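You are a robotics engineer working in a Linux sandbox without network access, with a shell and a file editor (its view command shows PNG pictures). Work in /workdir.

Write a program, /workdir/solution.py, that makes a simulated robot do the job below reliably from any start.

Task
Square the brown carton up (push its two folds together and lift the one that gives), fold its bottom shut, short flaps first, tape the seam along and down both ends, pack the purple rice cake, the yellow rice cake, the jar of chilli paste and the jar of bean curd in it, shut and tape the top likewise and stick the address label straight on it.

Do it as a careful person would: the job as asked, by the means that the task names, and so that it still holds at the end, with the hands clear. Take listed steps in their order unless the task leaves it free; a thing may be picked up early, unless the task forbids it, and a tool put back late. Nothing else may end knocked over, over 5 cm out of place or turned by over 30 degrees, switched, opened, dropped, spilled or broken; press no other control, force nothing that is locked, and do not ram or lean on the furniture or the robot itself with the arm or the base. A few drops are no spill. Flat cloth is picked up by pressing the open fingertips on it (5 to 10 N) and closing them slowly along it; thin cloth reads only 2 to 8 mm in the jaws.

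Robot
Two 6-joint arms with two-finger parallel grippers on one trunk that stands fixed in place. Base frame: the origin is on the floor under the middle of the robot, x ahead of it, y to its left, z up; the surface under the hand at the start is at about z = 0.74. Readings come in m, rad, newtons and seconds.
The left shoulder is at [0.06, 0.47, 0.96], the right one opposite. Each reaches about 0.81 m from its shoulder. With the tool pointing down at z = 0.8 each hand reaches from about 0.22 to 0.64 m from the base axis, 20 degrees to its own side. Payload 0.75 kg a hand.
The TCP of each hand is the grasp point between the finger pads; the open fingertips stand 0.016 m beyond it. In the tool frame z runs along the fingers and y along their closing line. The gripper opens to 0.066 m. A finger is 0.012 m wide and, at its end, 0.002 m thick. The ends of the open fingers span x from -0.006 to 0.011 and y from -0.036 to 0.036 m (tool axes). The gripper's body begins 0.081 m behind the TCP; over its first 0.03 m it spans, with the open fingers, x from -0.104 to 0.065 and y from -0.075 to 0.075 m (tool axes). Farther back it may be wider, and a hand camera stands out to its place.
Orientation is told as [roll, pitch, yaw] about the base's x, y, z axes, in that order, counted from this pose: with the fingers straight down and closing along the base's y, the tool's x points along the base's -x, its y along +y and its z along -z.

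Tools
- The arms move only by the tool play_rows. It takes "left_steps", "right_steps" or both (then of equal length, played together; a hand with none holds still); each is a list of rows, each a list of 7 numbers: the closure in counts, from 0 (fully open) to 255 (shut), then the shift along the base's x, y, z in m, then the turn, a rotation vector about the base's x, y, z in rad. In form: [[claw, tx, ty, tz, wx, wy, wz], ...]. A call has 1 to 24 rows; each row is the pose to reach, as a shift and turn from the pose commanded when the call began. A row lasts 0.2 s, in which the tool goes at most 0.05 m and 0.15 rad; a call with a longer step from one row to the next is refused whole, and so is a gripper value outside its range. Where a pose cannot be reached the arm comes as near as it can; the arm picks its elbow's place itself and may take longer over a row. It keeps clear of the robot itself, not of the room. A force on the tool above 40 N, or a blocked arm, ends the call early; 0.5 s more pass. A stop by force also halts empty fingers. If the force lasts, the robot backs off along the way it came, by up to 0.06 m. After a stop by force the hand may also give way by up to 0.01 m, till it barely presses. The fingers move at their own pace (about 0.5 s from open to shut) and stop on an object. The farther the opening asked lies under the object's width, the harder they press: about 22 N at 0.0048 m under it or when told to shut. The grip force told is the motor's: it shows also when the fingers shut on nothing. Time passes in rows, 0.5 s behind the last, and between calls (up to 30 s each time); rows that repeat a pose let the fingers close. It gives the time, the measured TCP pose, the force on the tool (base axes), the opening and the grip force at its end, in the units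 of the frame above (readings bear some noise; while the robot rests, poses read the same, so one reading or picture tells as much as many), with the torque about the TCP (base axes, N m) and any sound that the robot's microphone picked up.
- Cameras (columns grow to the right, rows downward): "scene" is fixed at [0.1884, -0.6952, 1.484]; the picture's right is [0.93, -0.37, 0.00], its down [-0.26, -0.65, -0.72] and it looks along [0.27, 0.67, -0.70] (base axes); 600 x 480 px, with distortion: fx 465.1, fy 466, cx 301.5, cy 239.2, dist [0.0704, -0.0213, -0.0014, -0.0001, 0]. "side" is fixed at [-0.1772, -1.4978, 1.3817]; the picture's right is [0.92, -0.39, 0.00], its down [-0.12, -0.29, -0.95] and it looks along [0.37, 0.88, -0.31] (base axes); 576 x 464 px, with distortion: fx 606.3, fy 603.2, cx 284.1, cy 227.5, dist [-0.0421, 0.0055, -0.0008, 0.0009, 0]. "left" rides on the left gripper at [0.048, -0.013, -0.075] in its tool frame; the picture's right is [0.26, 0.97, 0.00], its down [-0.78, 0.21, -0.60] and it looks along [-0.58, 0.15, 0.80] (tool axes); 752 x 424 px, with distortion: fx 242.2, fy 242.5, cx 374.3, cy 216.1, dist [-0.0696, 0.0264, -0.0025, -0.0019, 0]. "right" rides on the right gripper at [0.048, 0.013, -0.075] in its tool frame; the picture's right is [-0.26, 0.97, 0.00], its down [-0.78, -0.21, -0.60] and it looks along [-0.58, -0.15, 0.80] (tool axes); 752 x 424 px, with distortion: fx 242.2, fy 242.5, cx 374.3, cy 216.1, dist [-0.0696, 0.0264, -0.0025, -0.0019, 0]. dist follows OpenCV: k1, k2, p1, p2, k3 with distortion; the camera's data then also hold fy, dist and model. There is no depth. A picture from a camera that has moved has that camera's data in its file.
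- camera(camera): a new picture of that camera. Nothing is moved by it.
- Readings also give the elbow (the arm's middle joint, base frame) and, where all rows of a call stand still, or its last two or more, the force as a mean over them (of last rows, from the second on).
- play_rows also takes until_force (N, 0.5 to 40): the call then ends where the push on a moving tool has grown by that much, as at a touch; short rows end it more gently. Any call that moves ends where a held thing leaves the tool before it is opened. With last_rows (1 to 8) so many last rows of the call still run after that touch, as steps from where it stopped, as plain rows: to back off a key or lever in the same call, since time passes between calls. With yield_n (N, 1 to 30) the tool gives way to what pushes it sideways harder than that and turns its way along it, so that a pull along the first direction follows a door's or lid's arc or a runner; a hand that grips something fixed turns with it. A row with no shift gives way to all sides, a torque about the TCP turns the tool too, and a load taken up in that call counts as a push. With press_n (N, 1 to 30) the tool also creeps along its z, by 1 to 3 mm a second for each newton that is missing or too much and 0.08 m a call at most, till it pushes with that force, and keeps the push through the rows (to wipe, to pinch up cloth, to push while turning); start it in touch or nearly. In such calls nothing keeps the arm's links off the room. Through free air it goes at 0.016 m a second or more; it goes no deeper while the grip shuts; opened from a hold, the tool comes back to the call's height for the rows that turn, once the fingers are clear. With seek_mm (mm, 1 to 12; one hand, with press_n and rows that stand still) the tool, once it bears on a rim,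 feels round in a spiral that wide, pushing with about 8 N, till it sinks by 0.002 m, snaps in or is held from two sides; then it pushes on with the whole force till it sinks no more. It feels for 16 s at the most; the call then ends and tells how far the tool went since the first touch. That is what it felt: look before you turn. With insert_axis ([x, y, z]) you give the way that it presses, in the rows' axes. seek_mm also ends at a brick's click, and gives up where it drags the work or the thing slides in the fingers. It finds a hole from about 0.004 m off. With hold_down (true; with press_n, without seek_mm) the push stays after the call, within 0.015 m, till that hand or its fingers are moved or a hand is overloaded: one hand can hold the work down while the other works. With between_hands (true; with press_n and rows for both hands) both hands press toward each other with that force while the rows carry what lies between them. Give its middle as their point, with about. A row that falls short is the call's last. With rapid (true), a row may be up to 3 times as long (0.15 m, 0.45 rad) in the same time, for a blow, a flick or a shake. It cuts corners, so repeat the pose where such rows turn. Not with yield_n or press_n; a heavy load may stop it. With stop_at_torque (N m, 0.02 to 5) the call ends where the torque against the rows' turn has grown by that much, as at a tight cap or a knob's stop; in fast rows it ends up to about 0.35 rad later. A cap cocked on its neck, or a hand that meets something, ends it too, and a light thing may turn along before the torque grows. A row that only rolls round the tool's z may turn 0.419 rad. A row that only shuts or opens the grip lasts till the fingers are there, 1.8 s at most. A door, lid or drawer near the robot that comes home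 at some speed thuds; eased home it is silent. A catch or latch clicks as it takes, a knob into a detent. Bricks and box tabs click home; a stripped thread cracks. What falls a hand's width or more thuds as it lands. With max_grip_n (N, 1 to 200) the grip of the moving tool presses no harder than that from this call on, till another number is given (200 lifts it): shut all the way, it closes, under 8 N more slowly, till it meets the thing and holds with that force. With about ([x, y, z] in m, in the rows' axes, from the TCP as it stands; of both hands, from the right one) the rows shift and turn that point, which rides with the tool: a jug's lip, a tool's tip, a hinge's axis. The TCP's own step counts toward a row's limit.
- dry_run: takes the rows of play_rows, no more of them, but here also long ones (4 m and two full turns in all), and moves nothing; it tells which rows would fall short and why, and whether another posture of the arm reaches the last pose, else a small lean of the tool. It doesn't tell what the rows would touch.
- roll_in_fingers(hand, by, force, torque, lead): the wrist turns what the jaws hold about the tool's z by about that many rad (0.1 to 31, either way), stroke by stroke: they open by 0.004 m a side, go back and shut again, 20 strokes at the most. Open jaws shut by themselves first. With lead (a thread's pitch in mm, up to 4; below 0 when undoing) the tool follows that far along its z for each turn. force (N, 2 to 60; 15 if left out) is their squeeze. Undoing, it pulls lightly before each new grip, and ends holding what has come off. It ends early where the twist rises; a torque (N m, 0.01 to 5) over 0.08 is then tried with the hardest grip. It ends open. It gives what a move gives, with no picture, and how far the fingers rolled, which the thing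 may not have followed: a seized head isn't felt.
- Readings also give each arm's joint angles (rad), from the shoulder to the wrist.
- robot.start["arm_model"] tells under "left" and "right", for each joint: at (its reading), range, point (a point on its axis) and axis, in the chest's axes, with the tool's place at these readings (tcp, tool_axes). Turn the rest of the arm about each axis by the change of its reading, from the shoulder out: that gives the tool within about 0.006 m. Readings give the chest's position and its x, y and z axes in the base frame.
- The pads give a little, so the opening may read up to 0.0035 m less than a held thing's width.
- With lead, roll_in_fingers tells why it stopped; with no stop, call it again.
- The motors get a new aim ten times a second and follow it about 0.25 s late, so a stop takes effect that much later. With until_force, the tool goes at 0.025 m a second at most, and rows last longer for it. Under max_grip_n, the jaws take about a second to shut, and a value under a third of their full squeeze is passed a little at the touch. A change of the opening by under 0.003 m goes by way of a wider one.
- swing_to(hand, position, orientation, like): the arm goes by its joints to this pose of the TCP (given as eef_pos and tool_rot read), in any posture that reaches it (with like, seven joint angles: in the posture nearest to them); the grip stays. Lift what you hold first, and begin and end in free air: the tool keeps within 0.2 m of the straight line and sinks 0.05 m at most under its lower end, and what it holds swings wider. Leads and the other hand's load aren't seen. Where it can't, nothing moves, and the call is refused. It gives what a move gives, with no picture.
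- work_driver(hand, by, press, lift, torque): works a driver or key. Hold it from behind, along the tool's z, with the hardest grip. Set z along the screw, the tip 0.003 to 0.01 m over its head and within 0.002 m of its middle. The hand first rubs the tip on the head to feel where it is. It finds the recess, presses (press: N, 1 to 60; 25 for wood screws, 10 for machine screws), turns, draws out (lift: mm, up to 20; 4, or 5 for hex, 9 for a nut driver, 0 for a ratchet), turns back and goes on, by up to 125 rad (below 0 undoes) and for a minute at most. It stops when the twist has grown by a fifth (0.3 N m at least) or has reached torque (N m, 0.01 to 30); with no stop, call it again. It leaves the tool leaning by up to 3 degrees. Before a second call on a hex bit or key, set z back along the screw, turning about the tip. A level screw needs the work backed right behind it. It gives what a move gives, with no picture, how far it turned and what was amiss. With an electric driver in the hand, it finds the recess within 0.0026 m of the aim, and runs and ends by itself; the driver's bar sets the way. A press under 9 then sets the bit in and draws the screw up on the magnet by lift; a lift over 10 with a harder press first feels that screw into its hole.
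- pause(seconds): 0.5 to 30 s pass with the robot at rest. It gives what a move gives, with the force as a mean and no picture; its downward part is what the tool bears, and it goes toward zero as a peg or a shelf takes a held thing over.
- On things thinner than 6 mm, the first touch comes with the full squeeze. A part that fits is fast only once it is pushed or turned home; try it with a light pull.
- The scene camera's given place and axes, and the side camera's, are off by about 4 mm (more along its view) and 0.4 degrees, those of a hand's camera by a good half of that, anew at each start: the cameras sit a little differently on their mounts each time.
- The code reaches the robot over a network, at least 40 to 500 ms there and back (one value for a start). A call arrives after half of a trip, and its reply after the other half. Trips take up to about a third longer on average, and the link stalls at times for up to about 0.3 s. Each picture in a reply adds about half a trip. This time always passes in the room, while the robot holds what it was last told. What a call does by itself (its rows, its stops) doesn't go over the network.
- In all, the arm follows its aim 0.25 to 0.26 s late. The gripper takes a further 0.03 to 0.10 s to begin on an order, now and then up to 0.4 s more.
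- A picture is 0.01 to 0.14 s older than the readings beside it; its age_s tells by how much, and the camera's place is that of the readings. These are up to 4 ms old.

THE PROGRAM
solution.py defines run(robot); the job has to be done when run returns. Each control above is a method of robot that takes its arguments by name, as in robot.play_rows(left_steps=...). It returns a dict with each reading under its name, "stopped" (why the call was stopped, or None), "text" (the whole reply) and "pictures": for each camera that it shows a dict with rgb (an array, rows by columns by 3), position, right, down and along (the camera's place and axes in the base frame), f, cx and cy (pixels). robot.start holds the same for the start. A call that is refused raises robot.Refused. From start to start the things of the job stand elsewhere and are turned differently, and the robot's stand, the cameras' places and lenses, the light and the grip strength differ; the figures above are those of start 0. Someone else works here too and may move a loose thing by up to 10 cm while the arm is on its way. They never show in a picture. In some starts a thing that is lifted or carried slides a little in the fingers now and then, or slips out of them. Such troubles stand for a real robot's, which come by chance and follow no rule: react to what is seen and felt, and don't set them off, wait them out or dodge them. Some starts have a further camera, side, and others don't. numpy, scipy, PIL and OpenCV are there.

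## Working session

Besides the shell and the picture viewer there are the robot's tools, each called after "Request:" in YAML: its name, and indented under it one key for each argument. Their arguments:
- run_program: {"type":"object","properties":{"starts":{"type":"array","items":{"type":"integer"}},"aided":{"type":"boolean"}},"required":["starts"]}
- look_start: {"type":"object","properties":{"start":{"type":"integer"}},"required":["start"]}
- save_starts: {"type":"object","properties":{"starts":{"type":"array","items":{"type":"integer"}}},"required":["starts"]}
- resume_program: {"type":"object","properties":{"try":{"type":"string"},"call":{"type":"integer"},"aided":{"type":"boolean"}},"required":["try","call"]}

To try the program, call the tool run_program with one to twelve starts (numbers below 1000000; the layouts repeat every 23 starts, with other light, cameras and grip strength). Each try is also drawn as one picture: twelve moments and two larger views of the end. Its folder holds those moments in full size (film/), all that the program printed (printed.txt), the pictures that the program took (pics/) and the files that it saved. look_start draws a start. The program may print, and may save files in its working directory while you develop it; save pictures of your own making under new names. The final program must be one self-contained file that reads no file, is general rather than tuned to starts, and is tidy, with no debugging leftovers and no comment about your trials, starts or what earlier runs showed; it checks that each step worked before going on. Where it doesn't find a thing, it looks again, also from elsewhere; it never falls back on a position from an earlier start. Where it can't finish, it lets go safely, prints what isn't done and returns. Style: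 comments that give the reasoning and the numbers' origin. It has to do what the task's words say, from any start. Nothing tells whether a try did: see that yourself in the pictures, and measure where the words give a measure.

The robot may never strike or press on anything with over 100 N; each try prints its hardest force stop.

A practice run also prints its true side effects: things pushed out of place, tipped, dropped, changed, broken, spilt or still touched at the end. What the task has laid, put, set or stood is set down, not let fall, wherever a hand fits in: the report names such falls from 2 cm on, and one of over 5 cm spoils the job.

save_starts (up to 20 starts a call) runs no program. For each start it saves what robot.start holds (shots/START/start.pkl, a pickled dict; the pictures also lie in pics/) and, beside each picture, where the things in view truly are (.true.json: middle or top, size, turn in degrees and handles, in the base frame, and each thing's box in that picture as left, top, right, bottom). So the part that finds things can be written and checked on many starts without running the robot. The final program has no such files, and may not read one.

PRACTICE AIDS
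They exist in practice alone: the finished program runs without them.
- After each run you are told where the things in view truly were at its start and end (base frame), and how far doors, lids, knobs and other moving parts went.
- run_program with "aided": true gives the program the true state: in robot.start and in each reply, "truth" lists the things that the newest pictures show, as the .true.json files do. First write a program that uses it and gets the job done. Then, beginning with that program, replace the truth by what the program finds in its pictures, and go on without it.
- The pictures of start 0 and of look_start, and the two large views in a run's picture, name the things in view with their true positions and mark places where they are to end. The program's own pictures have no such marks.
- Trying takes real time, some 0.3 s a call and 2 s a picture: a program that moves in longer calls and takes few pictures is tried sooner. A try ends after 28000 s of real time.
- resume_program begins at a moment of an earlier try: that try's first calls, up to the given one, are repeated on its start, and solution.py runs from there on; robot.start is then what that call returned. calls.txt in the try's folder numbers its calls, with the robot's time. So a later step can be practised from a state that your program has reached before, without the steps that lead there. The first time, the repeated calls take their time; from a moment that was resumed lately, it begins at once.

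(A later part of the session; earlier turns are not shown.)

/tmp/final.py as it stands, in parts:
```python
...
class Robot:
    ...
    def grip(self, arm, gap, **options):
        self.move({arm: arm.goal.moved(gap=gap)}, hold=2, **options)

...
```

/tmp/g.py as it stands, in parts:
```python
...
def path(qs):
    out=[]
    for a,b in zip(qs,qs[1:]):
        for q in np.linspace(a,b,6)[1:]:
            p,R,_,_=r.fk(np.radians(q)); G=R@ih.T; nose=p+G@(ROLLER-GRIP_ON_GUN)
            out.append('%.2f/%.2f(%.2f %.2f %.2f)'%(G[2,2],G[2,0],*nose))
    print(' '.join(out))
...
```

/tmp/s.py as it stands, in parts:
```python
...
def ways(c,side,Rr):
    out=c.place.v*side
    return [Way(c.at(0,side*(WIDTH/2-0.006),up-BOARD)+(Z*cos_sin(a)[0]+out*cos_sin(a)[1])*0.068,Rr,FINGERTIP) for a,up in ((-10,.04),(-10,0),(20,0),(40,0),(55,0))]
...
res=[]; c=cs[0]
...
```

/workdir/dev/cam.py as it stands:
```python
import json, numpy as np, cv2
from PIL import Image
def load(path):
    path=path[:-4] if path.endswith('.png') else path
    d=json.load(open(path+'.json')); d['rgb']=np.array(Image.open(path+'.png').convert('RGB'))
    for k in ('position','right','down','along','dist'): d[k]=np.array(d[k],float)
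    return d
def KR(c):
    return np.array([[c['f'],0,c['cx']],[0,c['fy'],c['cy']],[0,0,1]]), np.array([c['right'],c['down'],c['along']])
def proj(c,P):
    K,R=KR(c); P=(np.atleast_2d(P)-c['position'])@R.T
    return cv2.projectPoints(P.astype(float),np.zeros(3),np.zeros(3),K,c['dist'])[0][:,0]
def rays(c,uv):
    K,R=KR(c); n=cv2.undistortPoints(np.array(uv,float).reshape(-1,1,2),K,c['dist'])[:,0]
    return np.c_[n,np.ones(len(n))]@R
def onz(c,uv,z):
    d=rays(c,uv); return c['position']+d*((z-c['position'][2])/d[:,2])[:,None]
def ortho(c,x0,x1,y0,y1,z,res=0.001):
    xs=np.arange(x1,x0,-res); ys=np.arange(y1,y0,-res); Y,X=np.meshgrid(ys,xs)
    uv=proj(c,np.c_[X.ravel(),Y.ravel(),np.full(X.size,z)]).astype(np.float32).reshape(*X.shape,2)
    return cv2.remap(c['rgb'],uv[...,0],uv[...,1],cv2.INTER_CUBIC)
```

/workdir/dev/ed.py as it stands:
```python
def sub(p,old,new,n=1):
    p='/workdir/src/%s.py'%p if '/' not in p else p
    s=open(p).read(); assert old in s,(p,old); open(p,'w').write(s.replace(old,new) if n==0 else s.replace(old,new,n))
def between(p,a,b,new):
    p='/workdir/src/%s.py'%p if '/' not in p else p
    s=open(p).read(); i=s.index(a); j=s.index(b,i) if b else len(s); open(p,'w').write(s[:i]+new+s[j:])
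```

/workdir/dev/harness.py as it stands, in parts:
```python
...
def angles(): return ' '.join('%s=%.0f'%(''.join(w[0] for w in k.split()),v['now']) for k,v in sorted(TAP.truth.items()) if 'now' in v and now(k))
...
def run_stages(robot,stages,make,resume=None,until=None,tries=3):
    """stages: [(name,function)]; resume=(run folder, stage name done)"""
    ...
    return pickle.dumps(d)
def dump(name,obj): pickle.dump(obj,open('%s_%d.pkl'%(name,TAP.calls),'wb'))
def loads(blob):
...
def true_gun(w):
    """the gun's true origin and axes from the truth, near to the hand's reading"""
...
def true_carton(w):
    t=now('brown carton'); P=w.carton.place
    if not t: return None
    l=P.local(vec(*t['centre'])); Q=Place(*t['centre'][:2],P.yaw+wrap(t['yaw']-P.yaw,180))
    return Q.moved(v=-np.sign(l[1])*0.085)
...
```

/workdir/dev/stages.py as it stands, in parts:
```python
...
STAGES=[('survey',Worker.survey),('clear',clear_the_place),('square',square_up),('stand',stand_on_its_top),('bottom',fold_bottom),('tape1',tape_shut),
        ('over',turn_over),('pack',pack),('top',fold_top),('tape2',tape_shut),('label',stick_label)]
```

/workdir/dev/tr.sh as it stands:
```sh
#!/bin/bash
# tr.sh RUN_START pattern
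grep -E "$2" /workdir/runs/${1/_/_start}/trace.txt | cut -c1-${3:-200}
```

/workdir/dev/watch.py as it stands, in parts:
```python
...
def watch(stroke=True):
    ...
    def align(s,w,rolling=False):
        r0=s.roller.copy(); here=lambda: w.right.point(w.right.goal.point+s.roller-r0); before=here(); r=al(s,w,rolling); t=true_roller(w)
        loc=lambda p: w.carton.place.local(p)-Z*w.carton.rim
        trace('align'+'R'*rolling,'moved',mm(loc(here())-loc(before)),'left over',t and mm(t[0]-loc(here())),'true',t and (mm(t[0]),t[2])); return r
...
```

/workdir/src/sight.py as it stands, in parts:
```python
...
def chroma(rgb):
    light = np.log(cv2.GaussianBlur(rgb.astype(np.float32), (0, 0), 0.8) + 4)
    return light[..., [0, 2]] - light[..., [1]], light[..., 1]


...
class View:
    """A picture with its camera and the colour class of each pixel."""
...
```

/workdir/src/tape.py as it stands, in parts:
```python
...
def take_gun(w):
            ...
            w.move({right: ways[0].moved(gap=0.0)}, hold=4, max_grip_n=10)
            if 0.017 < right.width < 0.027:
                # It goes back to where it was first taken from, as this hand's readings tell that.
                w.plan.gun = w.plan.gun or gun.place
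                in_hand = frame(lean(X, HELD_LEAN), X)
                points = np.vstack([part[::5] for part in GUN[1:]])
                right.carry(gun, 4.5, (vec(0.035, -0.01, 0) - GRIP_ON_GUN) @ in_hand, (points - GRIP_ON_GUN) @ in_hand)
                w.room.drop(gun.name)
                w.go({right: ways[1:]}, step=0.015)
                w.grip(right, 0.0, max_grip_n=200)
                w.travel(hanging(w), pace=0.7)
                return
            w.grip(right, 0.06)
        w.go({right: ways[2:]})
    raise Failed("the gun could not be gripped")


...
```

```bash
cd /workdir; for s in 15 17 18 19 22; do echo == $s; dev/tr.sh 080_$s 'align|true lay_(top|far)|true lay_near_wall:(198|203|205|206)' 200 | sed -e 's/array//; s/true lay_//; s/([^(]*, 90) *$//' | awk '{$1=$1};1' | cut -c1-90 | awk '{k=$2} k!=p{print} {p=k}' | head -34; done
```

```text
== 15
444 align moved 2,4,4 left over -2,-5,-2 true ('159,2,37', 7)
460 far_wall:170 ('91,6,20', ([-1., -2.]), -21) w21.8
466 alignR moved 0,-6,0 left over 2,-2,-5 true ('82,-5,13', 11)
473 top:183 ('59,-4,13', ([-3., 3.]), 12) w21.7
480 top:185 ('-77,2,14', ([-4., 3.]), 17) w21.7
497 near_wall:198 ('-71,-7,14', ([-7., 2.]), 70) w22.7
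509 near_wall:203 ('-131,-1,-38', ([-3., 4.]), 59) w23.0
517 near_wall:205 ('-132,-1,-66', ([-3., 4.]), 58) w22.7
520 near_wall:206 ('-141,4,-52', ([0., 3.]), 27) w22.6
883 align moved -3,-2,18 left over -1,4,-14 true ('155,1,38', 7)
903 far_wall:170 ('77,17,24', ([ 1., -2.]), -22) w21.6
909 alignR moved 13,-3,0 left over -3,5,-10 true ('90,-6,12', 11)
916 top:183 ('57,3,13', ([-0., 2.]), 13) w21.6
923 top:185 ('-82,0,13', ([-0., 3.]), 17) w21.6
939 near_wall:198 ('-76,-4,11', ([-3., 2.]), 65) w22.1
951 near_wall:203 ('-137,-2,-28', ([-0., 3.]), 55) w22.7
960 near_wall:205 ('-137,-2,-55', ([-1., 3.]), 55) w22.6
962 near_wall:206 ('-144,0,-50', ([1., 3.]), 26) w22.6
== 17
577 align moved 8,-3,7 left over 3,-6,-3 true ('174,-11,34', 10)
592 far_wall:170 ('89,5,19', ([ 1., -4.]), -19) w22.1
599 alignR moved -2,-4,0 left over 2,0,-6 true ('84,-4,14', 14)
607 top:183 ('64,-6,14', ([1., 4.]), 15) w21.8
614 top:185 ('-73,-4,14', ([-0., 5.]), 21) w21.7
632 near_wall:198 ('-74,-8,14', ([-6., 4.]), 71) w22.5
644 near_wall:203 ('-133,-1,-35', ([-2., 5.]), 61) w23.2
652 near_wall:205 ('-133,-1,-64', ([-4., 4.]), 60) w23.1
656 near_wall:206 ('-139,2,-53', ([0., 4.]), 29) w23.4
1040 align moved 8,1,8 left over -1,4,-4 true ('169,-5,37', 10)
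1058 far_wall:170 ('133,-6,-3', ([7., 1.]), -11) w24.7
1065 alignR moved 4,-10,0 left over -6,4,-8 true ('80,-11,13', 14)
1080 top:183 ('57,-25,15', ([-0., 15.]), 16) w21.5
1087 top:185 ('-95,-65,18', ([-7., 27.]), 20) w21.7
1108 near_wall:198 ('-102,-68,16', ([-22., 16.]), 64) w22.0
1120 near_wall:203 ('-142,-64,-14', ([-25., 15.]), 58) w22.8
1235 align moved 6,9,10 left over 1,6,-4 true ('168,3,39', 10)
1260 far_wall:170 ('129,3,6', ([-0., -4.]), -12) w23.0
1266 alignR moved -1,-8,0 left over 3,3,-8 true ('85,-6,12', 14)
1281 top:183 ('67,3,12', ([-1., 2.]), 16) w21.5
1288 top:185 ('-71,5,13', ([0., 3.]), 21) w21.5
1307 near_wall:198 ('-77,1,12', ([-2., 3.]), 65) w22.2
1319 near_wall:203 ('-136,2,-32', ([0., 4.]), 55) w22.8
1328 near_wall:205 ('-136,4,-60', ([-0., 3.]), 55) w23.0
1331 near_wall:206 ('-143,8,-53', ([1., 2.]), 28) w23.1
== 18
431 align moved 3,-12,2 left over 0,4,-3 true ('163,0,35', 8)
450 far_wall:170 ('88,14,23', ([-3., -1.]), -21) w21.8
457 alignR moved -7,-3,0 left over 6,3,-5 true ('85,2,13', 12)
465 top:183 ('68,2,14', ([-3., 2.]), 13) w21.8
473 top:185 ('-75,8,14', ([-3., 2.]), 17) w21.8
491 near_wall:198 ('-83,6,12', ([-5., 1.]), 66) w22.0
503 near_wall:203 ('-133,7,-28', ([-3., 3.]), 60) w22.3
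510 near_wall:205 ('-131,9,-59', ([-3., 2.]), 58) w22.8
514 near_wall:206 ('-141,8,-50', ([1., 3.]), 27) w22.8
893 align moved 0,-1,4 left over -2,7,-2 true ('160,3,37', 8)
909 far_wall:170 ('80,14,22', ([-1., -2.]), -20) w21.8
915 alignR moved 2,-4,0 left over -3,5,-5 true ('83,-1,11', 12)
923 top:183 ('57,2,12', ([-3., 1.]), 13) w21.8
931 top:185 ('-89,7,12', ([-3., 1.]), 16) w21.8
949 near_wall:198 ('-89,5,11', ([-2., -0.]), 63) w22.1
962 near_wall:203 ('-137,5,-23', ([1., 2.]), 57) w22.3
972 near_wall:205 ('-138,6,-55', ([1., 1.]), 55) w22.8
976 near_wall:206 ('-145,4,-51', ([2., 1.]), 27) w22.9
== 19
447 align moved 7,-4,8 left over 1,1,-4 true ('169,3,39', 11)
462 far_wall:170 ('138,-2,1', ([-2., -0.]), -12) w23.0
467 alignR moved 1,4,0 left over -1,2,-5 true ('85,-1,13', 15)
474 top:183 ('58,-5,13', ([-1., 3.]), 16) w21.5
481 top:185 ('-83,0,14', ([-2., 2.]), 20) w21.5
498 near_wall:198 ('-90,2,13', ([-2., 1.]), 69) w21.8
509 near_wall:203 ('-134,5,-14', ([-2., 1.]), 64) w21.9
517 near_wall:205 ('-133,8,-53', ([-1., 1.]), 60) w22.8
520 near_wall:206 ('-141,2,-49', ([0., 3.]), 28) w23.4
844 align moved 2,-1,8 left over -1,1,-4 true ('166,-2,39', 10)
857 far_wall:170 ('103,3,17', ([2., 2.]), -18) w23.0
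862 alignR moved -4,-3,0 left over -1,3,-5 true ('78,-4,12', 13)
870 top:183 ('66,1,12', ([0., 3.]), 16) w21.7
876 top:185 ('-80,4,12', ([-1., 2.]), 19) w21.7
892 near_wall:198 ('-90,4,11', ([-2., 1.]), 63) w21.8
903 near_wall:203 ('-137,4,-14', ([-0., 1.]), 60) w21.7
909 near_wall:205 ('-136,10,-50', ([0., 1.]), 58) w22.7
912 near_wall:206 ('-144,5,-53', ([2., 2.]), 29) w22.8
== 22
424 align moved 1,-22,14 left over 1,12,-5 true ('161,-7,43', 7)
440 far_wall:170 ('88,29,23', ([-3., -2.]), -21) w22.0
446 alignR moved -3,-1,0 left over 5,15,-11 true ('86,19,13', 12)
452 top:183 ('61,19,13', ([-4., 0.]), 12) w21.9
459 top:185 ('-83,22,13', ([-1., 1.]), 15) w21.9
475 near_wall:198 ('-76,25,12', ([-3., -0.]), 66) w22.4
486 near_wall:203 ('-130,20,-24', ([-3., 1.]), 58) w22.5
492 near_wall:205 ('-132,20,-58', ([-3., 1.]), 56) w22.9
495 near_wall:206 ('-140,16,-45', ([-2., 2.]), 27) w22.8
591 align moved -1,-20,10 left over 2,14,-3 true ('161,-6,43', 8)
607 far_wall:170 ('139,16,-3', ([-3., -3.]), -13) w23.7
612 alignR moved 3,8,0 left over -4,12,-11 true ('82,27,13', 11)
619 top:183 ('59,13,14', ([-2., 1.]), 13) w21.8
625 top:185 ('-85,14,13', ([-2., 1.]), 16) w21.8
642 near_wall:198 ('-75,8,13', ([-4., 1.]), 70) w22.8
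653 near_wall:203 ('-131,16,-26', ([-3., 1.]), 60) w22.4
659 near_wall:205 ('-133,15,-67', ([-3., 2.]), 57) w22.9
662 near_wall:206 ('-145,17,-54', ([-2., 2.]), 25) w23.0
994 align moved 1,-23,13 left over -3,22,-4 true ('162,-6,42', 8)
1010 far_wall:170 ('133,14,-3', ([-2., -3.]), -12) w23.9
1015 alignR moved 1,1,0 left over -4,15,-9 true ('78,18,12', 11)
1022 top:183 ('53,15,12', ([-2., 1.]), 12) w21.9
1028 top:185 ('-92,17,12', ([-2., 2.]), 15) w21.9
1044 near_wall:198 ('-83,12,11', ([-3., 1.]), 62) w22.6
1056 near_wall:203 ('-137,10,-34', ([-2., 3.]), 54) w22.3
1063 near_wall:205 ('-137,11,-70', ([-2., 3.]), 50) w22.8
1066 near_wall:206 ('-147,17,-55', ([1., 2.]), 25) w22.8
1162 align moved 2,-25,17 left over -4,24,-7 true ('159,-4,46', 8)
1178 far_wall:170 ('123,15,11', ([-1., -4.]), -12) w23.9
1184 alignR moved -8,-11,0 left over 1,18,-9 true ('72,4,12', 11)
1195 top:183 ('56,20,13', ([-2., 3.]), 12) w21.8
1201 top:185 ('-89,22,13', ([-1., 3.]), 16) w21.8
1218 near_wall:198 ('-88,21,12', ([-4., 1.]), 61) w22.1
1229 near_wall:203 ('-137,20,-18', ([-3., 3.]), 55) w22.5
```

```bash
cd /workdir; cat dev/show.py; cat dev/vis.py | head -60; dev/tr.sh 080_22 'align|shut fit|gap' | head -20; ls runs/080_start22/pics | wc -l; grep -n camera runs/080_start22/calls.txt | sed -n 60,80p | cut -c1-100
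```

```text
#!/usr/bin/env python3
"""show.py RUN_START pattern [n0 n1] [-c classes]: montage of a run's pictures"""
import sys,glob,os; sys.path[:0]=['/workdir/dev']
from vis import *
import argparse
ap=argparse.ArgumentParser(); ap.add_argument('run'); ap.add_argument('n',nargs='*'); ap.add_argument('-c',type=int,default=3); ap.add_argument('-s',type=float,default=0.65); ap.add_argument('-k',action='store_true'); a=ap.parse_args()
d=glob.glob('/workdir/runs/%s'%a.run.replace('_','_start'))[0]; fs=sorted(glob.glob(d+'/pics/*.png'),key=lambda f:int(os.path.basename(f).split('_')[0]))
if not a.n: print(' '.join(os.path.basename(f)[:-4].replace('_left','l').replace('_right','r').replace('_scene','s') for f in fs)); sys.exit()
sel=[]
for n in a.n:
    if ':' in n: sel+=fs[slice(*[int(x) if x else None for x in n.replace('m','-').split(':')])]
    else: sel+=[f for f in fs if int(os.path.basename(f).split('_')[0])==int(n)]
ims=[]
for f in sel:
    name=f.split('_')[-1]; first=[g for g in fs if g.endswith(name)][0]; v=run_view(f,colour_cast(cam.load(first)['rgb']))
    for k in (False,True)[:1+a.k]:
        im=np.ascontiguousarray(draw(v,classes=k)); cv2.putText(im,os.path.basename(f)[:-4],(4,18),0,0.6,(255,0,255),2); ims.append(im)
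sheet(ims,a.c,a.s)
import sys,json,glob,pickle; sys.path[:0]=['/workdir/dev','/workdir/src']
from sight import *; from truth import things,flat
import cam
from PIL import Image
np.set_printoptions(precision=3,suppress=True,linewidth=200)
PAL=np.array([[0,0,0],[255,255,255],[0,140,0],[150,100,50],[255,240,170],[255,120,0],[255,255,0],[255,0,0],[160,0,200],[0,255,200]],np.uint8)
def start_views(s):
    st=pickle.load(open('/workdir/shots/%d/start.pkl'%s,'rb')); V={}
    for k,p in st['pictures'].items(): V[k]=View(p,colour_cast(p['rgb']),Arm(k,st) if k in('left','right') else None)
    return V
def run_view(path,cast=None):
    p=cam.load(path); name=path.split('_')[-1].split('.')[0]; arm=None
    if name in('left','right'):
        st=pickle.load(open('/workdir/shots/0/start.pkl','rb')); arm=ARMS.setdefault(name,Arm(name,st)); c=st['pictures'][name]
        A0=np.array([c['right'],c['down'],c['along']]); a0=Arm(name,st); A=np.array([p['right'],p['down'],p['along']])
        arm.R=A.T@A0@a0.R; arm.p=p['position']+A.T@A0@(a0.p-c['position'])
    return View(p,colour_cast(p['rgb']) if cast is None else cast,arm)
ARMS={}
def draw(view,parts=None,outline=None,classes=False,error=None):
    im=PAL[view.colour] if classes else (255*(view.rgb/255)**0.75).astype(np.uint8)
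    if parts is not None:
        m=(view if error is None else view.corrected(error)).silhouette(parts); im[m&~grow(m,-1)]=(0,255,255)
    if outline is not None:
        for (x,y),s in zip(*outline[1:3]): im[y,x]=(255,0,255) if s else (0,0,255)
    return im
def sheet(ims,c=3,s=1,o='/workdir/pics/t.png'):
    ims=[cv2.resize(i,None,fx=s,fy=s,interpolation=cv2.INTER_AREA if s<1 else cv2.INTER_NEAREST) for i in ims]
    h=max(i.shape[0] for i in ims); w=max(i.shape[1] for i in ims); r=-(-len(ims)//c); W=np.zeros((h*r,w*c,3),np.uint8)
    for k,i in enumerate(ims): W[k//c*h:k//c*h+i.shape[0],k%c*w:k%c*w+i.shape[1]]=i
    Image.fromarray(W).save(o); print(W.shape)
 416 gap -2 true carton off -5,-5,0
 424 shut fit 192/0.77 -6,-5 bbf=90 btf=1 bw=92 fbf=86 ftf=3 lbf=92 ltf=0 lw=88 rbf=90
 424 align moved 1,-22,14 left over 1,12,-5 true ('161,-7,43', 7)
 426 shut fit 187/0.82 -7,-7 bbf=90 btf=1 bw=92 fbf=86 ftf=3 lbf=92 ltf=0 lw=88 rbf=90
 426 align moved 2,-1,3 left over -1,17,-8 true ('165,13,30', 7)
 446 shut fit 158/0.73 -7,-6 bbf=90 btf=0 bw=92 fbf=90 ftf=4 lbf=92 ltf=0 lw=88 rbf=90
 446 alignR moved -3,-1,0 left over 5,15,-11 true ('86,19,13', 12)
 591 shut fit 177/0.79 -4,-6 bbf=90 btf=-0 bw=92 fbf=85 ftf=4 lbf=92 ltf=0 lw=88 rbf=90
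 591 align moved -1,-20,10 left over 2,14,-3 true ('161,-6,43', 8)
 594 shut fit 178/0.78 -5,-8 bbf=90 btf=-0 bw=92 fbf=85 ftf=4 lbf=92 ltf=0 lw=88 rbf=90
 594 align moved 2,-5,6 left over 0,19,-9 true ('165,13,33', 8)
 612 shut fit 155/0.81 -6,-7 bbf=90 btf=-1 bw=92 fbf=86 ftf=4 lbf=92 ltf=0 lw=88 rbf=90
 612 alignR moved 3,8,0 left over -4,12,-11 true ('82,27,13', 11)
 984 gap -5 true carton off -1,-5,0
 994 shut fit 171/0.80 -1,-8 bbf=90 btf=90 bw=91 fbf=90 ftf=86 ltf=90 rbf=90 rtf=90 rw=89
 994 align moved 1,-23,13 left over -3,22,-4 true ('162,-6,42', 8)
 997 shut fit 167/0.82 -1,-10 bbf=90 btf=90 bw=91 fbf=90 ftf=86 ltf=90 rbf=90 rtf=90 rw=89
 997 align moved 0,4,2 left over -4,19,-5 true ('159,22,34', 8)
1015 shut fit 202/0.84 -1,-8 bbf=90 btf=90 bw=91 fbf=90 ftf=90 ltf=90 rbf=90 rtf=90 rw=89
1015 alignR moved 1,1,0 left over -4,15,-9 true ('78,18,12', 11)
444
248:248 426.1 s camera
249:249 426.3 s camera
261:261 440.6 s camera
266:266 446.0 s camera
267:267 446.1 s camera
270:270 452.6 s camera
273:273 459.1 s camera
282:282 475.3 s camera
284:284 476.5 s camera
291:291 485.7 s camera
294:294 492.3 s camera
296:296 495.2 s camera
307:307 529.2 s camera
308:308 529.4 s camera
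309:309 529.6 s camera
311:311 533.2 s camera
312:312 533.4 s camera
313:313 533.6 s camera
314:314 535.1 s camera
315:315 535.2 s camera
316:316 535.4 s camera
```

```bash
cd /workdir; ls runs/080_start22/ ; ls runs/080_start22/pics | sed -n 200,212p; python3 dev/show.py 080_22 | cut -c1-1200; sed -n 248,250p runs/080_start22/calls.txt
```

```text
calls.txt
film
film.png
marks.pkl
pics
printed.txt
solution.py
trace.txt
422_scene.png
430_scene.json
430_scene.png
433_scene.json
433_scene.png
435_scene.json
435_scene.png
446_scene.json
446_scene.png
447_left.json
447_left.png
448_right.json
448_right.png
000s 000l 000r 000_side 002l 003r 005l 006r 007s 010l 024l 037l 056s 057l 058r 067s 068l 069r 071s 072l 073r 107s 108l 109r 135s 136l 137r 142s 143l 144r 158s 159l 160r 162s 163l 164r 174s 175l 176r 186s 187l 188r 196s 197l 198r 208s 209l 210r 224s 225l 226r 234s 235l 236r 249s 250l 251r 254r 256r 259r 270l 278s 279l 281s 282l 294s 299s 300l 303s 306s 315s 317s 324s 327s 329s 341s 342l 343r 345s 346l 347r 348s 349l 350r 356s 357l 358r 361r 363r 384s 385l 388s 389l 399s 404s 405l 408s 411s 420s 422s 430s 433s 435s 446s 447l 448r 450s 451l 452r 453s 454l 455r 466s 467l 468r 475s 476l 477r 480l 492l 506l 521l 533s 534l 535r 536s 537l 538r 540s 541l 542r 570s 571l 572r 575r 577r 580r 591l 601s 602l 606s 607l 617s 622s 623l 626s 629s 638s 640s 648s 650s 653s 655s 666s 667l 668r 670s 671l 672r 673s 674l 675r 681s 682l 683r 686r 689r 709s 710l 712s 713l 725s 730s 731l 735s 736l 739s 742s 751s 753s 761s 764s 766s 777s 778l 779r 781s 782l 783r 784s 785l 786r 792s 793l 794r 797r 800r 820s 821l 826s 827l 839s 844s 845l 849s 850l 853s 856s 865s 867s 875s 878s 880s 891s 892l 893r 895s 896l 897r 898s 899l 900r
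248 426.1 s camera
249 426.3 s camera
250 429.2 s play_rows
```

```bash
cd /workdir; python3 dev/show.py 080_22 281 282 299 300 -c 4 -s 0.66 -k
```

```text
(634, 1984, 3)
```

View /workdir/pics/t.png

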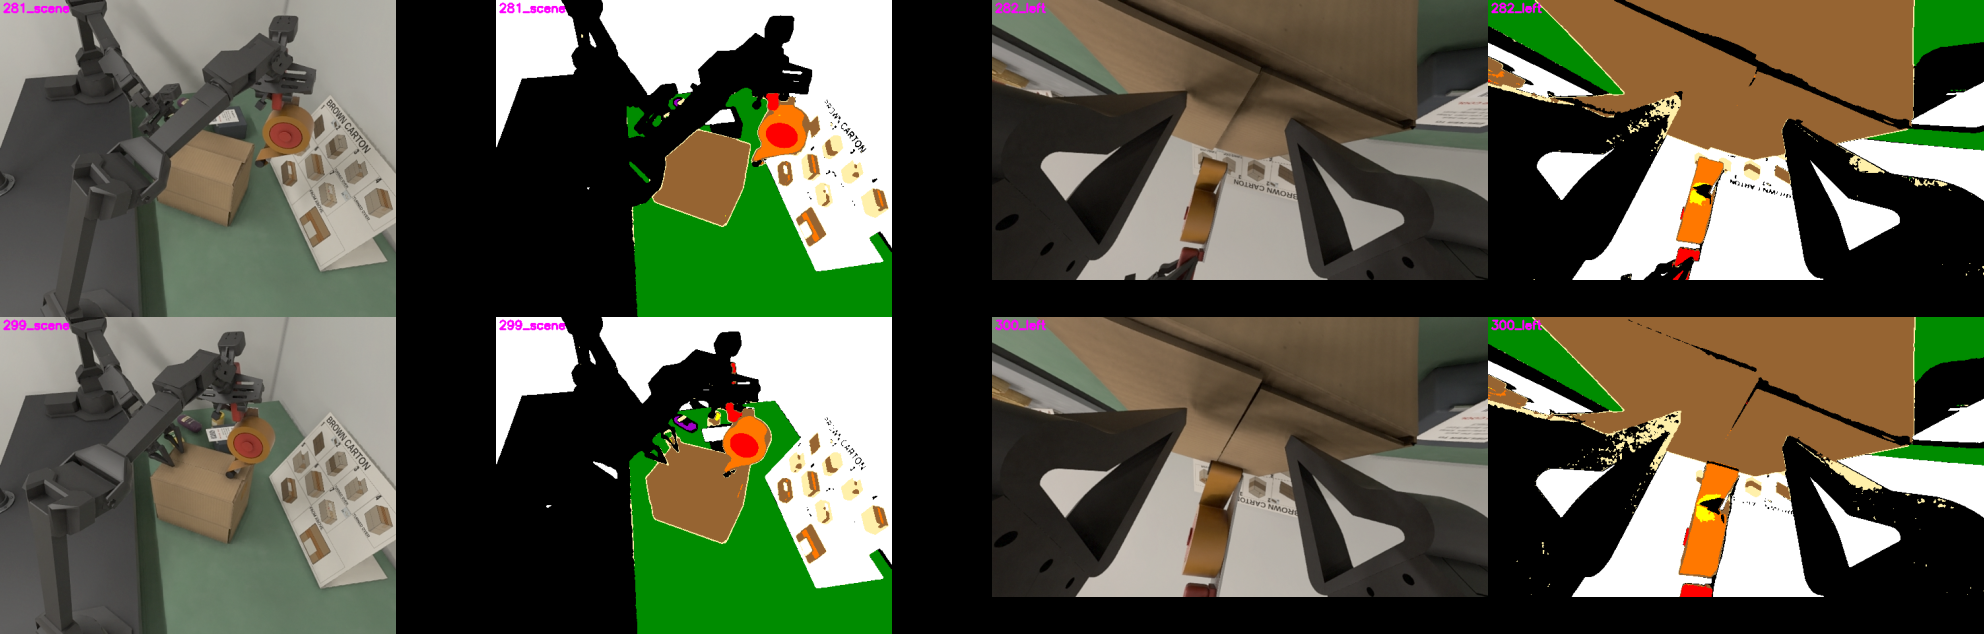

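```bash
cd /workdir; dev/tr.sh 080_20 'carton |drag_by|spread' 210 | sed -n '5,40p'; echo; dev/tr.sh 080_21 'take_gun|hanging' 200 | tail -12; dev/tr.sh 080_17 'take_gun' 200 | head -20
```

```text
 118 find flat carton [  0.45  -0.1  -90.95] err -3,-2,0 456/0.95
 124 find flat carton [  0.45  -0.1  -90.82] err 0,-1,0 449/0.97
 162 find flat carton [  0.45  -0.1  -90.84] err -5,2,-1 470/0.99
 167 find flat carton [  0.45  -0.1  -90.72] err -1,-1,-1 447/0.96
 218 carton [ 0.443 -0.135] [-85.  36.] 376/0.90 true u-2 v3 yaw1 tilt0 bbf=0 btf=-1 bw=146 fbf=1 lbf=-0 ltf=0 lw=34 rbf=0 rw=34
 273 carton [ 0.445 -0.143] [-81.  93.] 334/0.95 true u2 v4 yaw0 tilt0 bbf=0 btf=-1 bw=87 lbf=-0 ltf=0 lw=93 rbf=0 rtf=1 rw=93
 307 carton [ 0.464 -0.077] [-84.   0.  -1.  -2.  -3.  16.] 563/0.87 true u2 v5 yaw-0 tilt90 bbf=17 bw=90 fbf=-1 ftf=2 lbf=-2 ltf=0 lw=90 rbf=0 rw=90
 313 carton [ 0.472 -0.078] [-84.   0.  -0.  -2.  -4.  18.] 533/0.86 true u0 v-1 yaw-0 tilt90 bbf=17 bw=90 fbf=-1 lbf=-2 ltf=0 lw=90 rbf=0 rtf=0 rw=90
 319 #169 drag_by_flap:70 r p381.8,-116.7,1059.6 e-1,1,-1 F-3,-4,-3 w39
 320 #170 drag_by_flap:71 r p386.3,-116.9,999.7 e0,0,-1 F0,0,1 w39
 322 #171 drag_by_flap:72 r p386.6,-117.9,998.0 e0,-1,-3 F0,1,3 w3
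 327 #172 drag_by_flap:73 r p379.3,-117.0,999.3 e1,-1,-2 F-3,-3,-2 w2
 329 #173 drag_by_flap:74 r p378.6,-115.5,999.5 e0,1,-1 F-2,-2,-1 w40
 330 #174 drag_by_flap:75 r p376.7,-118.5,1058.6 e1,1,-2 F-1,-2,-1 w40
 335 carton [ 0.402 -0.03 ] [-28.   7.  -3.   0.  -3.  18.] 501/0.89 true u-9 v-2 yaw-0 tilt90 bbf=17 bw=97 fbf=-1 ftf=-0 lbf=-2 ltf=0 lw=83 rbf=0 rw=83
 346 #180 spread_long_flaps:97 l p378.0,33.1,1039.4 e-2,-2,1 F-1,2,0 w0 | r p337.7,-47.3,1035.3 e1,0,-3 F2,5,2 w0
 348 #181 spread_long_flaps:98 l p378.4,31.7,1006.0 e-1,-3,13 F2,-4,9 w0 | r p337.6,-46.3,990.5 e1,2,-3 F3,4,0 w0
 349 #182 spread_long_flaps:98 l p378.2,31.8,1001.2 e-2,-3,8 F0,-3,13 w0 | r p336.5,-48.0,993.0 e0,0,0 F5,6,1 w0
 350 #183 spread_long_flaps:98 l p377.2,32.1,994.4 e-3,-3,1 F0,-5,12 w0
 351 #184 spread_long_flaps:98 l p377.3,33.3,993.6 e-3,-2,0 F-1,-4,11 w0
 357 #185 spread_long_flaps:99 l p411.9,111.1,958.5 e-11,-4,-9 F-2,-7,6 w0 | r p296.3,-129.5,972.3 e2,-1,5 F3,6,4 w0
 359 #186 spread_long_flaps:100 l p415.5,103.2,1027.1 e5,10,-15 F-3,4,-2 w0 | r p303.6,-107.5,1045.9 e-2,-1,4 F-2,-3,-1 w0
 366 (fit_carton:261) the carton does not look as it should
 366 carton fit FAILED [  0.402  -0.03  -27.806   7.17   -2.724   0.263 -25.    -25.   ] {'name': 'brown carton', 'centre': [0.263, -0.021, 0.881], 'size': [0.24, 0.111, 0.004], 'yaw': -84.0, 'tilt': 90, 'foot_
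 394 (fit_carton:261) the carton does not look as it should
 394 carton fit FAILED [  0.402  -0.03  -27.806   7.17   -2.724   0.263 -25.    -25.   ] {'name': 'brown carton', 'centre': [0.263, -0.021, 0.881], 'size': [0.24, 0.111, 0.004], 'yaw': -84.0, 'tilt': 90, 'foot_
 423 (fit_carton:261) the carton does not look as it should
 423 carton fit FAILED [  0.402  -0.03  -27.806   7.17   -2.724   0.263 -25.    -25.   ] {'name': 'brown carton', 'centre': [0.263, -0.021, 0.881], 'size': [0.24, 0.111, 0.004], 'yaw': -84.0, 'tilt': 90, 'foot_

 343 #201 take_gun:42 r p464.1,-511.7,821.1 e3,-1,2 F0,0,-2 w60
 344 #202 take_gun:42 r p460.5,-510.7,818.8 e-1,0,0 F0,-1,-2 w60
 346 #204 take_gun:46 r p457.6,-509.5,808.3 e-1,0,-1 F1,-2,0 w60
 347 #205 take_gun:47 r p456.5,-512.1,789.2 e1,0,0 F-2,0,2 w60
 348 #206 take_gun:47 r p455.0,-514.1,769.5 e1,-1,0 F-2,0,1 w60
 353 #207 take_gun:48 r p455.4,-513.5,768.5 e1,0,-1 F-2,1,1 w23
 355 #208 take_gun:56 r p486.8,-489.3,867.9 e1,0,-1 F-1,0,-6 w22
 356 #209 take_gun:57 r p487.9,-489.7,870.6 e2,0,2 F1,0,-7 w22
 361 ! take_gun:58 stopped in row 18 (right hand): the held thing left the tool; the commanded pose is now the measured one
 361 (take_gun:58) the right hand lost what it held
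 361 #210 take_gun:58 r p567.8,-383.1,1035.7 e0,0,0 F0,-1,0 w0
 386 #225 take_gun:37 r p540.3,-331.2,848.3 e-3,1,-1 F0,0,1 w60
 412 #200 take_gun:37 r p406.7,-410.3,843.5 e-3,0,-5 F0,0,2 w60
 415 #202 take_gun:42 r p392.7,-409.3,815.8 e0,-1,-3 F-2,-2,1 w60
 416 #203 take_gun:42 r p392.7,-405.3,819.4 e0,3,0 F-1,1,-2 w60
 417 #204 take_gun:42 r p390.7,-407.1,818.7 e-2,1,0 F0,1,2 w60
 418 #205 take_gun:42 r p392.9,-408.7,816.7 e0,-1,-2 F-2,-1,0 w60
 422 #207 take_gun:46 r p393.6,-408.3,807.4 e1,1,-2 F-1,0,2 w60
 423 #208 take_gun:47 r p388.9,-408.0,786.4 e1,1,-3 F-1,0,1 w60
 425 #209 take_gun:47 r p387.0,-407.3,766.7 e0,2,-2 F-1,-1,2 w60
 429 #210 take_gun:48 r p386.8,-408.7,765.3 e0,0,-4 F-1,-1,2 w22
 432 ! take_gun:56 stopped in row 10 (right hand): the held thing left the tool; the commanded pose is now the measured one
 432 (take_gun:56) the right hand lost what it held
 432 #211 take_gun:56 r p425.3,-406.9,864.3 e0,0,0 F0,0,1 w7
 461 #226 take_gun:37 r p483.3,-413.7,848.1 e-3,1,-1 F-1,1,0 w60
 464 #228 take_gun:37 r p413.1,-414.7,850.7 e-1,0,2 F2,1,-2 w60
 467 #230 take_gun:42 r p395.2,-421.9,818.9 e-2,0,0 F0,-1,1 w60
 468 #231 take_gun:42 r p398.0,-422.4,819.0 e1,0,0 F-1,0,2 w60
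 471 #233 take_gun:46 r p390.7,-423.4,807.4 e-2,-2,-2 F1,-1,0 w60
 472 #234 take_gun:46 r p393.8,-420.0,809.3 e1,1,0 F-1,-2,1 w60
 474 #235 take_gun:47 r p388.3,-418.0,788.5 e0,3,-1 F-2,0,1 w60
 475 #236 take_gun:47 r p386.9,-418.1,768.8 e0,3,0 F-2,-1,1 w60
```

```bash
cd /workdir; grep -H "left the tool" runs/0{6[89],7,8}*/trace.txt | cut -c6-110; grep -H "lost what" runs/0{6[89],7,8}*/trace.txt | wc -l; grep -c "take_gun:56" runs/0{7,8}*/trace.txt | awk -F: '{s+=$2} END{print s}'; grep -B1 -A3 "left the tool" runs/080_start17/calls.txt | head
```

```text
069_start1/trace.txt:  44 ! set_aside:139 stopped in row 1 (left hand): the held thing left the tool; the
069_start3/trace.txt: 190 ! stand_on_its_top:174 stopped in row 1 (left hand): the held thing left the to
071_start4/trace.txt:  27 ! pick:110 stopped in row 3 (left hand): the held thing left the tool; the comm
072_start1/trace.txt: 420 ! lay_far_wall:141 stopped in row 6 (right hand): the held thing left the tool;
072_start4/trace.txt: 909 ! take_gun:56 stopped in row 8 (right hand): the held thing left the tool; the 
073_start2/trace.txt: 378 ! take_gun:56 stopped in row 8 (right hand): the held thing left the tool; the 
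073_start9/trace.txt: 311 ! take_gun:56 stopped in row 10 (right hand): the held thing left the tool; the
073_start9/trace.txt: 624 ! put_in:36 stopped in row 1 (left hand): the held thing left the tool; the com
074_start2/trace.txt:  27 ! set_aside:140 stopped in row 1 (left hand): the held thing left the tool; the
076_start1/trace.txt: 526 ! put_gun_back:69 stopped in row 3 (right hand): the held thing left the tool; 
076_start5/trace.txt:  47 ! pick:111 stopped in row 3 (left hand): the held thing left the tool; the comm
077_start1/trace.txt:  46 ! set_aside:149 stopped in row 1 (left hand): the held thing left the tool; the
080_start17/trace.txt: 432 ! take_gun:56 stopped in row 10 (right hand): the held thing left the tool; th
080_start17/trace.txt: 483 ! take_gun:56 stopped in row 10 (right hand): the held thing left the tool; th
080_start21/trace.txt: 361 ! take_gun:58 stopped in row 18 (right hand): the held thing left the tool; th
16
90
```

```bash
cd /workdir; python3 dev/show.py 080_17 | cut -c500-900;  python3 dev/show.py 080_21 | tail -c 200
```

```text
427s 428l 430l 441l 455l 471s 472l 473r 474s 475l 476r 478s 479l 480r 508s 509l 510r 513r 515r 525l 536s 537l 549s 554s 555l 559s 560l 563s 566s 576s 584s 586s 588s 590s 592s 593s 594l 595r 609s 610l 611r 614r 619r 639s 640l 645s 646l 658s 663s 664l 668s 669l 672s 675s 684s 692s 694s 697s 699s 710s 711l 712r 714s 715l 716r 717s 718l 719r 721l 733s 734r 738s 739r 743s 744r 763s 764l 765r 767s 768l 7
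147l 148r 158s 159l 160r 170s 171l 172r 181s 182l 183r 198s 199l 200r 211s 212l 213r 225s 226l 227r 230r 235r 244s 245l 246r 254s 255l 256r 259r 263s 264r 265s 266l 267r 273s 274l 275r 276s 277l 278r
```

```bash
cd /workdir; python3 - <<'E'
import sys; sys.path.insert(0,'dev')
from ed import *
sub('/workdir/dev/watch.py','''        r0=s.roller.copy(); here''','''        lk=w.look; got=[]; w.look=lambda *a: got.append(lk(*a)) or got[-1]
        pre=dict(carton=copy.deepcopy(w.carton),p=w.right.p,R=w.right.R,point=w.right.goal.point,in_hand=s.in_hand.copy(),rolling=rolling,lp=w.left.p,lR=w.left.R)
        try: return align2(s,w,rolling)
        finally:
            del w.look; P=true_carton(w)
            dump('align',dict(pre,views=[slim(v) for v in got[0]],gun=true_gun(w),true=P and P.values,angles=angles()))
    def align2(s,w,rolling=False):
        r0=s.roller.copy(); here''')
sub('/workdir/dev/harness.py','''def dump(name''','''def slim(v): return dict(rgb=v.rgb,position=v.position,axes=v.axes,lens=v.lens,dist=v.dist,pivot=v.pivot,mount=getattr(v.mount,'name','scene'),cast=(chroma(v.rgb)[0]-v.shade)[0,0])
def fat(d,arms={}):
    arm=None if d['mount']=='scene' else arms.setdefault(d['mount'],Arm.__new__(Arm))
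    if arm: arm.p=d['pivot']; arm.name=d['mount']
    v=View(dict(rgb=d['rgb'],position=d['position'],right=d['axes'][0],down=d['axes'][1],along=d['axes'][2],f=d['lens'][0,0],fy=d['lens'][1,1],cx=d['lens'][0,2],cy=d['lens'][1,2],dist=d['dist']),d['cast'],arm); v.pivot=d['pivot']; return v
def dump(name''')
sub('tape','''                w.go({right: ways[1:]}, step=0.015)
                w.grip(right, 0.0, max_grip_n=200)
''','''                w.go({right: ways[1:4]}, step=0.012)
                w.grip(right, 0.0, max_grip_n=200)
                w.go({right: ways[4:]}, step=0.015)
''')
E
cat > dev/res.sh <<'E'
#!/bin/bash
# res.sh RUN_START stage_done until [tries]: writes the stub for a resumed run and prints the call number
cat > /workdir/solution.py <<F
import sys; sys.path.insert(0,'/workdir/dev')
from watch import *
def run(robot):
    watch()
    run_stages(robot,STAGES,Worker,resume=('runs/${1/_/_start}','$2'),until='$3',tries=${4:-1})
F
grep -o "$2@[0-9]*" /workdir/runs/${1/_/_start}/printed.txt
E
chmod +x dev/res.sh; df -h /workdir | tail -1; dev/res.sh 080_22 bottom tape1
```

```text
/dev/vda        252G  3.9G   78G   5% /
bottom@216
```

Request:
resume_program:
  try: "runs/080_start22"
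  call: 216
  aided: true

```text
start 22: the program ran to its end; ended at 538 s after 103 calls; force stops 0; side effects: none; picture: runs/081_start22/film.png
truly, at the start (base frame, m): brown carton middle [0.424, -0.07, 0.742], turned -76.0 degrees; purple rice cake middle [0.327, 0.154, 0.758], turned -82.0 degrees; brown carton inside top [0.376, -0.082, 0.828], turned -76.0 degrees; yellow rice cake middle [0.345, 0.318, 0.758], turned -163.0 degrees; jar of chilli paste middle [0.239, 0.347, 0.769], turned 41.0 degrees; jar of bean curd middle [0.541, 0.117, 0.769], turned -87.0 degrees; address label middle [0.523, 0.23, 0.815], turned -91.0 degrees; label feeder middle [0.549, 0.229, 0.777], turned -91.0 degrees; brown carton left bottom flap middle [0.324, -0.059, 0.749], turned to 0.0 degrees (shut 90.0, open 0.0); brown carton front bottom flap middle [0.328, -0.094, 0.742], turned to 0.0 degrees (shut 90.0, open 0.0); brown carton left wall middle [0.416, -0.036, 0.749], turned to 2.0 degrees (shut 90.0, open 0.0); brown carton back bottom flap middle [0.37, -0.259, 0.752], turned to 0.0 degrees (shut 90.0, open 0.0); brown carton back wall middle [0.466, -0.234, 0.752], turned to 178.0 degrees (shut 90.0, open 0.0); brown carton left top flap middle [0.508, -0.012, 0.749], turned to 0.0 degrees (shut 90.0, open 0.0); brown carton front top flap middle [0.52, -0.045, 0.742], turned to 0.0 degrees (shut 90.0, open 0.0); brown carton right bottom flap middle [0.383, -0.292, 0.745], turned to -0.0 degrees (shut 90.0, open 0.0)
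truly, at the end (base frame, m): brown carton middle [0.34, -0.136, 0.881], turned -33.0 degrees; purple rice cake middle [0.422, 0.396, 0.758], turned -145.0 degrees; brown carton inside top [0.388, -0.064, 0.931], turned -33.0 degrees; yellow rice cake middle [0.345, 0.318, 0.758], turned -163.0 degrees; jar of chilli paste middle [0.301, 0.439, 0.769], turned 99.0 degrees; jar of bean curd middle [0.546, 0.384, 0.769], turned -142.0 degrees; address label middle [0.523, 0.23, 0.815], turned -91.0 degrees; brown carton right bottom flap middle [0.457, -0.107, 0.933], turned to 90.5 degrees (shut 90.0, open 0.0); brown carton left bottom flap middle [0.323, -0.024, 0.932], turned to 91.8 degrees (shut 90.0, open 0.0); brown carton right wall middle [0.493, -0.131, 0.881], turned to 87.7 degrees (shut 90.0, open 0.0); brown carton front bottom flap middle [0.364, -0.1, 0.937], turned to 89.5 degrees (shut 90.0, open 0.0); brown carton left wall middle [0.288, 0.001, 0.881], turned to 87.7 degrees (shut 90.0, open 0.0); brown carton back bottom flap middle [0.417, -0.03, 0.937], turned to 90.3 degrees (shut 90.0, open 0.0); brown carton back wall middle [0.44, 0.006, 0.881], turned to 92.3 degrees (shut 90.0, open 0.0); brown carton right top flap middle [0.493, -0.132, 0.787], turned to -0.0 degrees (shut 90.0, open 0.0); brown carton left top flap middle [0.288, 0.001, 0.787], turned to 0.0 degrees (shut 90.0, open 0.0)
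truly, parts that move: brown carton left bottom flap turns from 90 (shut) to 0 (open) degrees: 0 at the start, 0 to 152.8 on the way, 91.8 at the end; brown carton front bottom flap turns from 90 (shut) to 0 (open) degrees: 0 at the start, -56.1 to 90.3 on the way, 89.5 at the end; brown carton left wall turns from 90 (shut) to 0 (open) degrees: 2 at the start, 2 to 97.7 on the way, 87.7 at the end; brown carton back bottom flap turns from 90 (shut) to 0 (open) degrees: 0 at the start, -33.7 to 90.3 on the way, 90.3 at the end; brown carton back wall turns from 90 (shut) to 0 (open) degrees: 178 at the start, 45 to 178 on the way, 92.3 at the end; brown carton left top flap turns from 90 (shut) to 0 (open) degrees: 0 at the start, 0 to 0 on the way, 0 at the end; brown carton front top flap turns from 90 (shut) to 0 (open) degrees: 0 at the start, 0 to 5.4 on the way, 3.3 at the end; brown carton right bottom flap turns from 90 (shut) to 0 (open) degrees: -0 at the start, -0.7 to 150.6 on the way, 90.5 at the end
 386 find tape gun [ 0.46 -0.48 12.52] err 17,3,2 133/0.89
 389 find tape gun [ 0.46 -0.48 13.34] err 13,8,2 96/0.75
 393 find tape gun [ 0.45 -0.48 13.28] err 11,9,2 138/0.98
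 536 bare ['-110,2', '-90,2', '-70,2', '-50,2', '-30,2', '-10,2', '-122,-12', '-122,-30', '-122,-46']
 536 (tape_shut:266) the tape leaves a part of the seam bare
 536 FAILED in tape1  tape:266
```

```bash
cd /workdir; dev/res.sh 080_4 bottom tape1
```

```text
bottom@217
```

Request:
resume_program:
  try: "runs/080_start4"
  call: 217
  aided: true

```text
start 4: the program ran to its end; ended at 595 s after 101 calls; force stops 0; side effects: none; picture: runs/082_start4/film.png
truly, at the start (base frame, m): brown carton middle [0.315, -0.032, 0.742], turned -79.0 degrees; purple rice cake middle [0.32, 0.197, 0.758], turned -88.0 degrees; brown carton inside top [0.266, -0.041, 0.828], turned -79.0 degrees; yellow rice cake middle [0.268, 0.28, 0.758], turned -94.0 degrees; jar of chilli paste middle [0.431, 0.214, 0.769], turned -72.0 degrees; jar of bean curd middle [0.321, 0.364, 0.769], turned 152.0 degrees; address label middle [0.472, 0.325, 0.815], turned -90.0 degrees; brown carton left wall middle [0.308, 0.003, 0.749], turned to 2.0 degrees (shut 90.0, open 0.0); brown carton left top flap middle [0.402, 0.021, 0.749], turned to 0.0 degrees (shut 90.0, open 0.0); brown carton front top flap middle [0.412, -0.013, 0.742], turned to 0.0 degrees (shut 90.0, open 0.0); brown carton left bottom flap middle [0.215, -0.015, 0.749], turned to 0.0 degrees (shut 90.0, open 0.0); brown carton front bottom flap middle [0.218, -0.05, 0.742], turned to 0.0 degrees (shut 90.0, open 0.0); brown carton back wall middle [0.348, -0.198, 0.752], turned to 178.0 degrees (shut 90.0, open 0.0); brown carton back top flap middle [0.445, -0.179, 0.752], turned to 0.0 degrees (shut 90.0, open 0.0); brown carton right wall middle [0.354, -0.233, 0.745], turned to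 2.0 degrees (shut 90.0, open 0.0); label feeder middle [0.498, 0.325, 0.777], turned -90.0 degrees
truly, at the end (base frame, m): brown carton middle [0.347, -0.129, 0.881], turned -33.0 degrees; purple rice cake middle [0.507, 0.481, 0.758], turned -94.0 degrees; brown carton inside top [0.394, -0.056, 0.931], turned -33.0 degrees; yellow rice cake middle [0.314, 0.262, 0.758], turned -125.0 degrees; jar of chilli paste middle [0.364, 0.46, 0.769], turned -119.0 degrees; jar of bean curd middle [0.321, 0.366, 0.769], turned 151.0 degrees; address label middle [0.472, 0.325, 0.815], turned -90.0 degrees; brown carton right bottom flap middle [0.464, -0.099, 0.929], turned to 96.1 degrees (shut 90.0, open 0.0); brown carton right wall middle [0.499, -0.123, 0.881], turned to 87.8 degrees (shut 90.0, open 0.0); brown carton left bottom flap middle [0.33, -0.016, 0.932], turned to 91.0 degrees (shut 90.0, open 0.0); brown carton front bottom flap middle [0.371, -0.093, 0.937], turned to 90.3 degrees (shut 90.0, open 0.0); brown carton left wall middle [0.294, 0.008, 0.881], turned to 87.8 degrees (shut 90.0, open 0.0); brown carton back bottom flap middle [0.423, -0.022, 0.937], turned to 90.3 degrees (shut 90.0, open 0.0); brown carton right top flap middle [0.499, -0.123, 0.787], turned to 1.0 degrees (shut 90.0, open 0.0); brown carton back wall middle [0.446, 0.014, 0.881], turned to 92.2 degrees (shut 90.0, open 0.0); brown carton left top flap middle [0.294, 0.008, 0.787], turned to 0.0 degrees (shut 90.0, open 0.0)
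truly, parts that move: brown carton left wall turns from 90 (shut) to 0 (open) degrees: 2 at the start, 2 to 135 on the way, 87.8 at the end; brown carton left top flap turns from 90 (shut) to 0 (open) degrees: 0 at the start, 0 to 0 on the way, 0 at the end; brown carton front top flap turns from 90 (shut) to 0 (open) degrees: 0 at the start, -5.3 to 1.6 on the way, -0.3 at the end; brown carton left bottom flap turns from 90 (shut) to 0 (open) degrees: 0 at the start, -1.8 to 149.8 on the way, 91 at the end; brown carton front bottom flap turns from 90 (shut) to 0 (open) degrees: 0 at the start, -58.4 to 90.3 on the way, 90.3 at the end; brown carton back wall turns from 90 (shut) to 0 (open) degrees: 178 at the start, 45 to 178 on the way, 92.2 at the end; brown carton back top flap turns from 90 (shut) to 0 (open) degrees: 0 at the start, -1.9 to 6.3 on the way, 1.5 at the end; brown carton right wall turns from 90 (shut) to 0 (open) degrees: 2 at the start, 2 to 135 on the way, 87.8 at the end
 426 find tape gun [ 0.45 -0.43 21.72] err 10,-18,-2 126/0.85
 429 find tape gun [ 0.45 -0.43 22.34] err 13,-15,-2 110/0.82
 432 find tape gun [ 0.45 -0.43 22.69] err 10,-13,-1 135/0.96
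tape1@318
```

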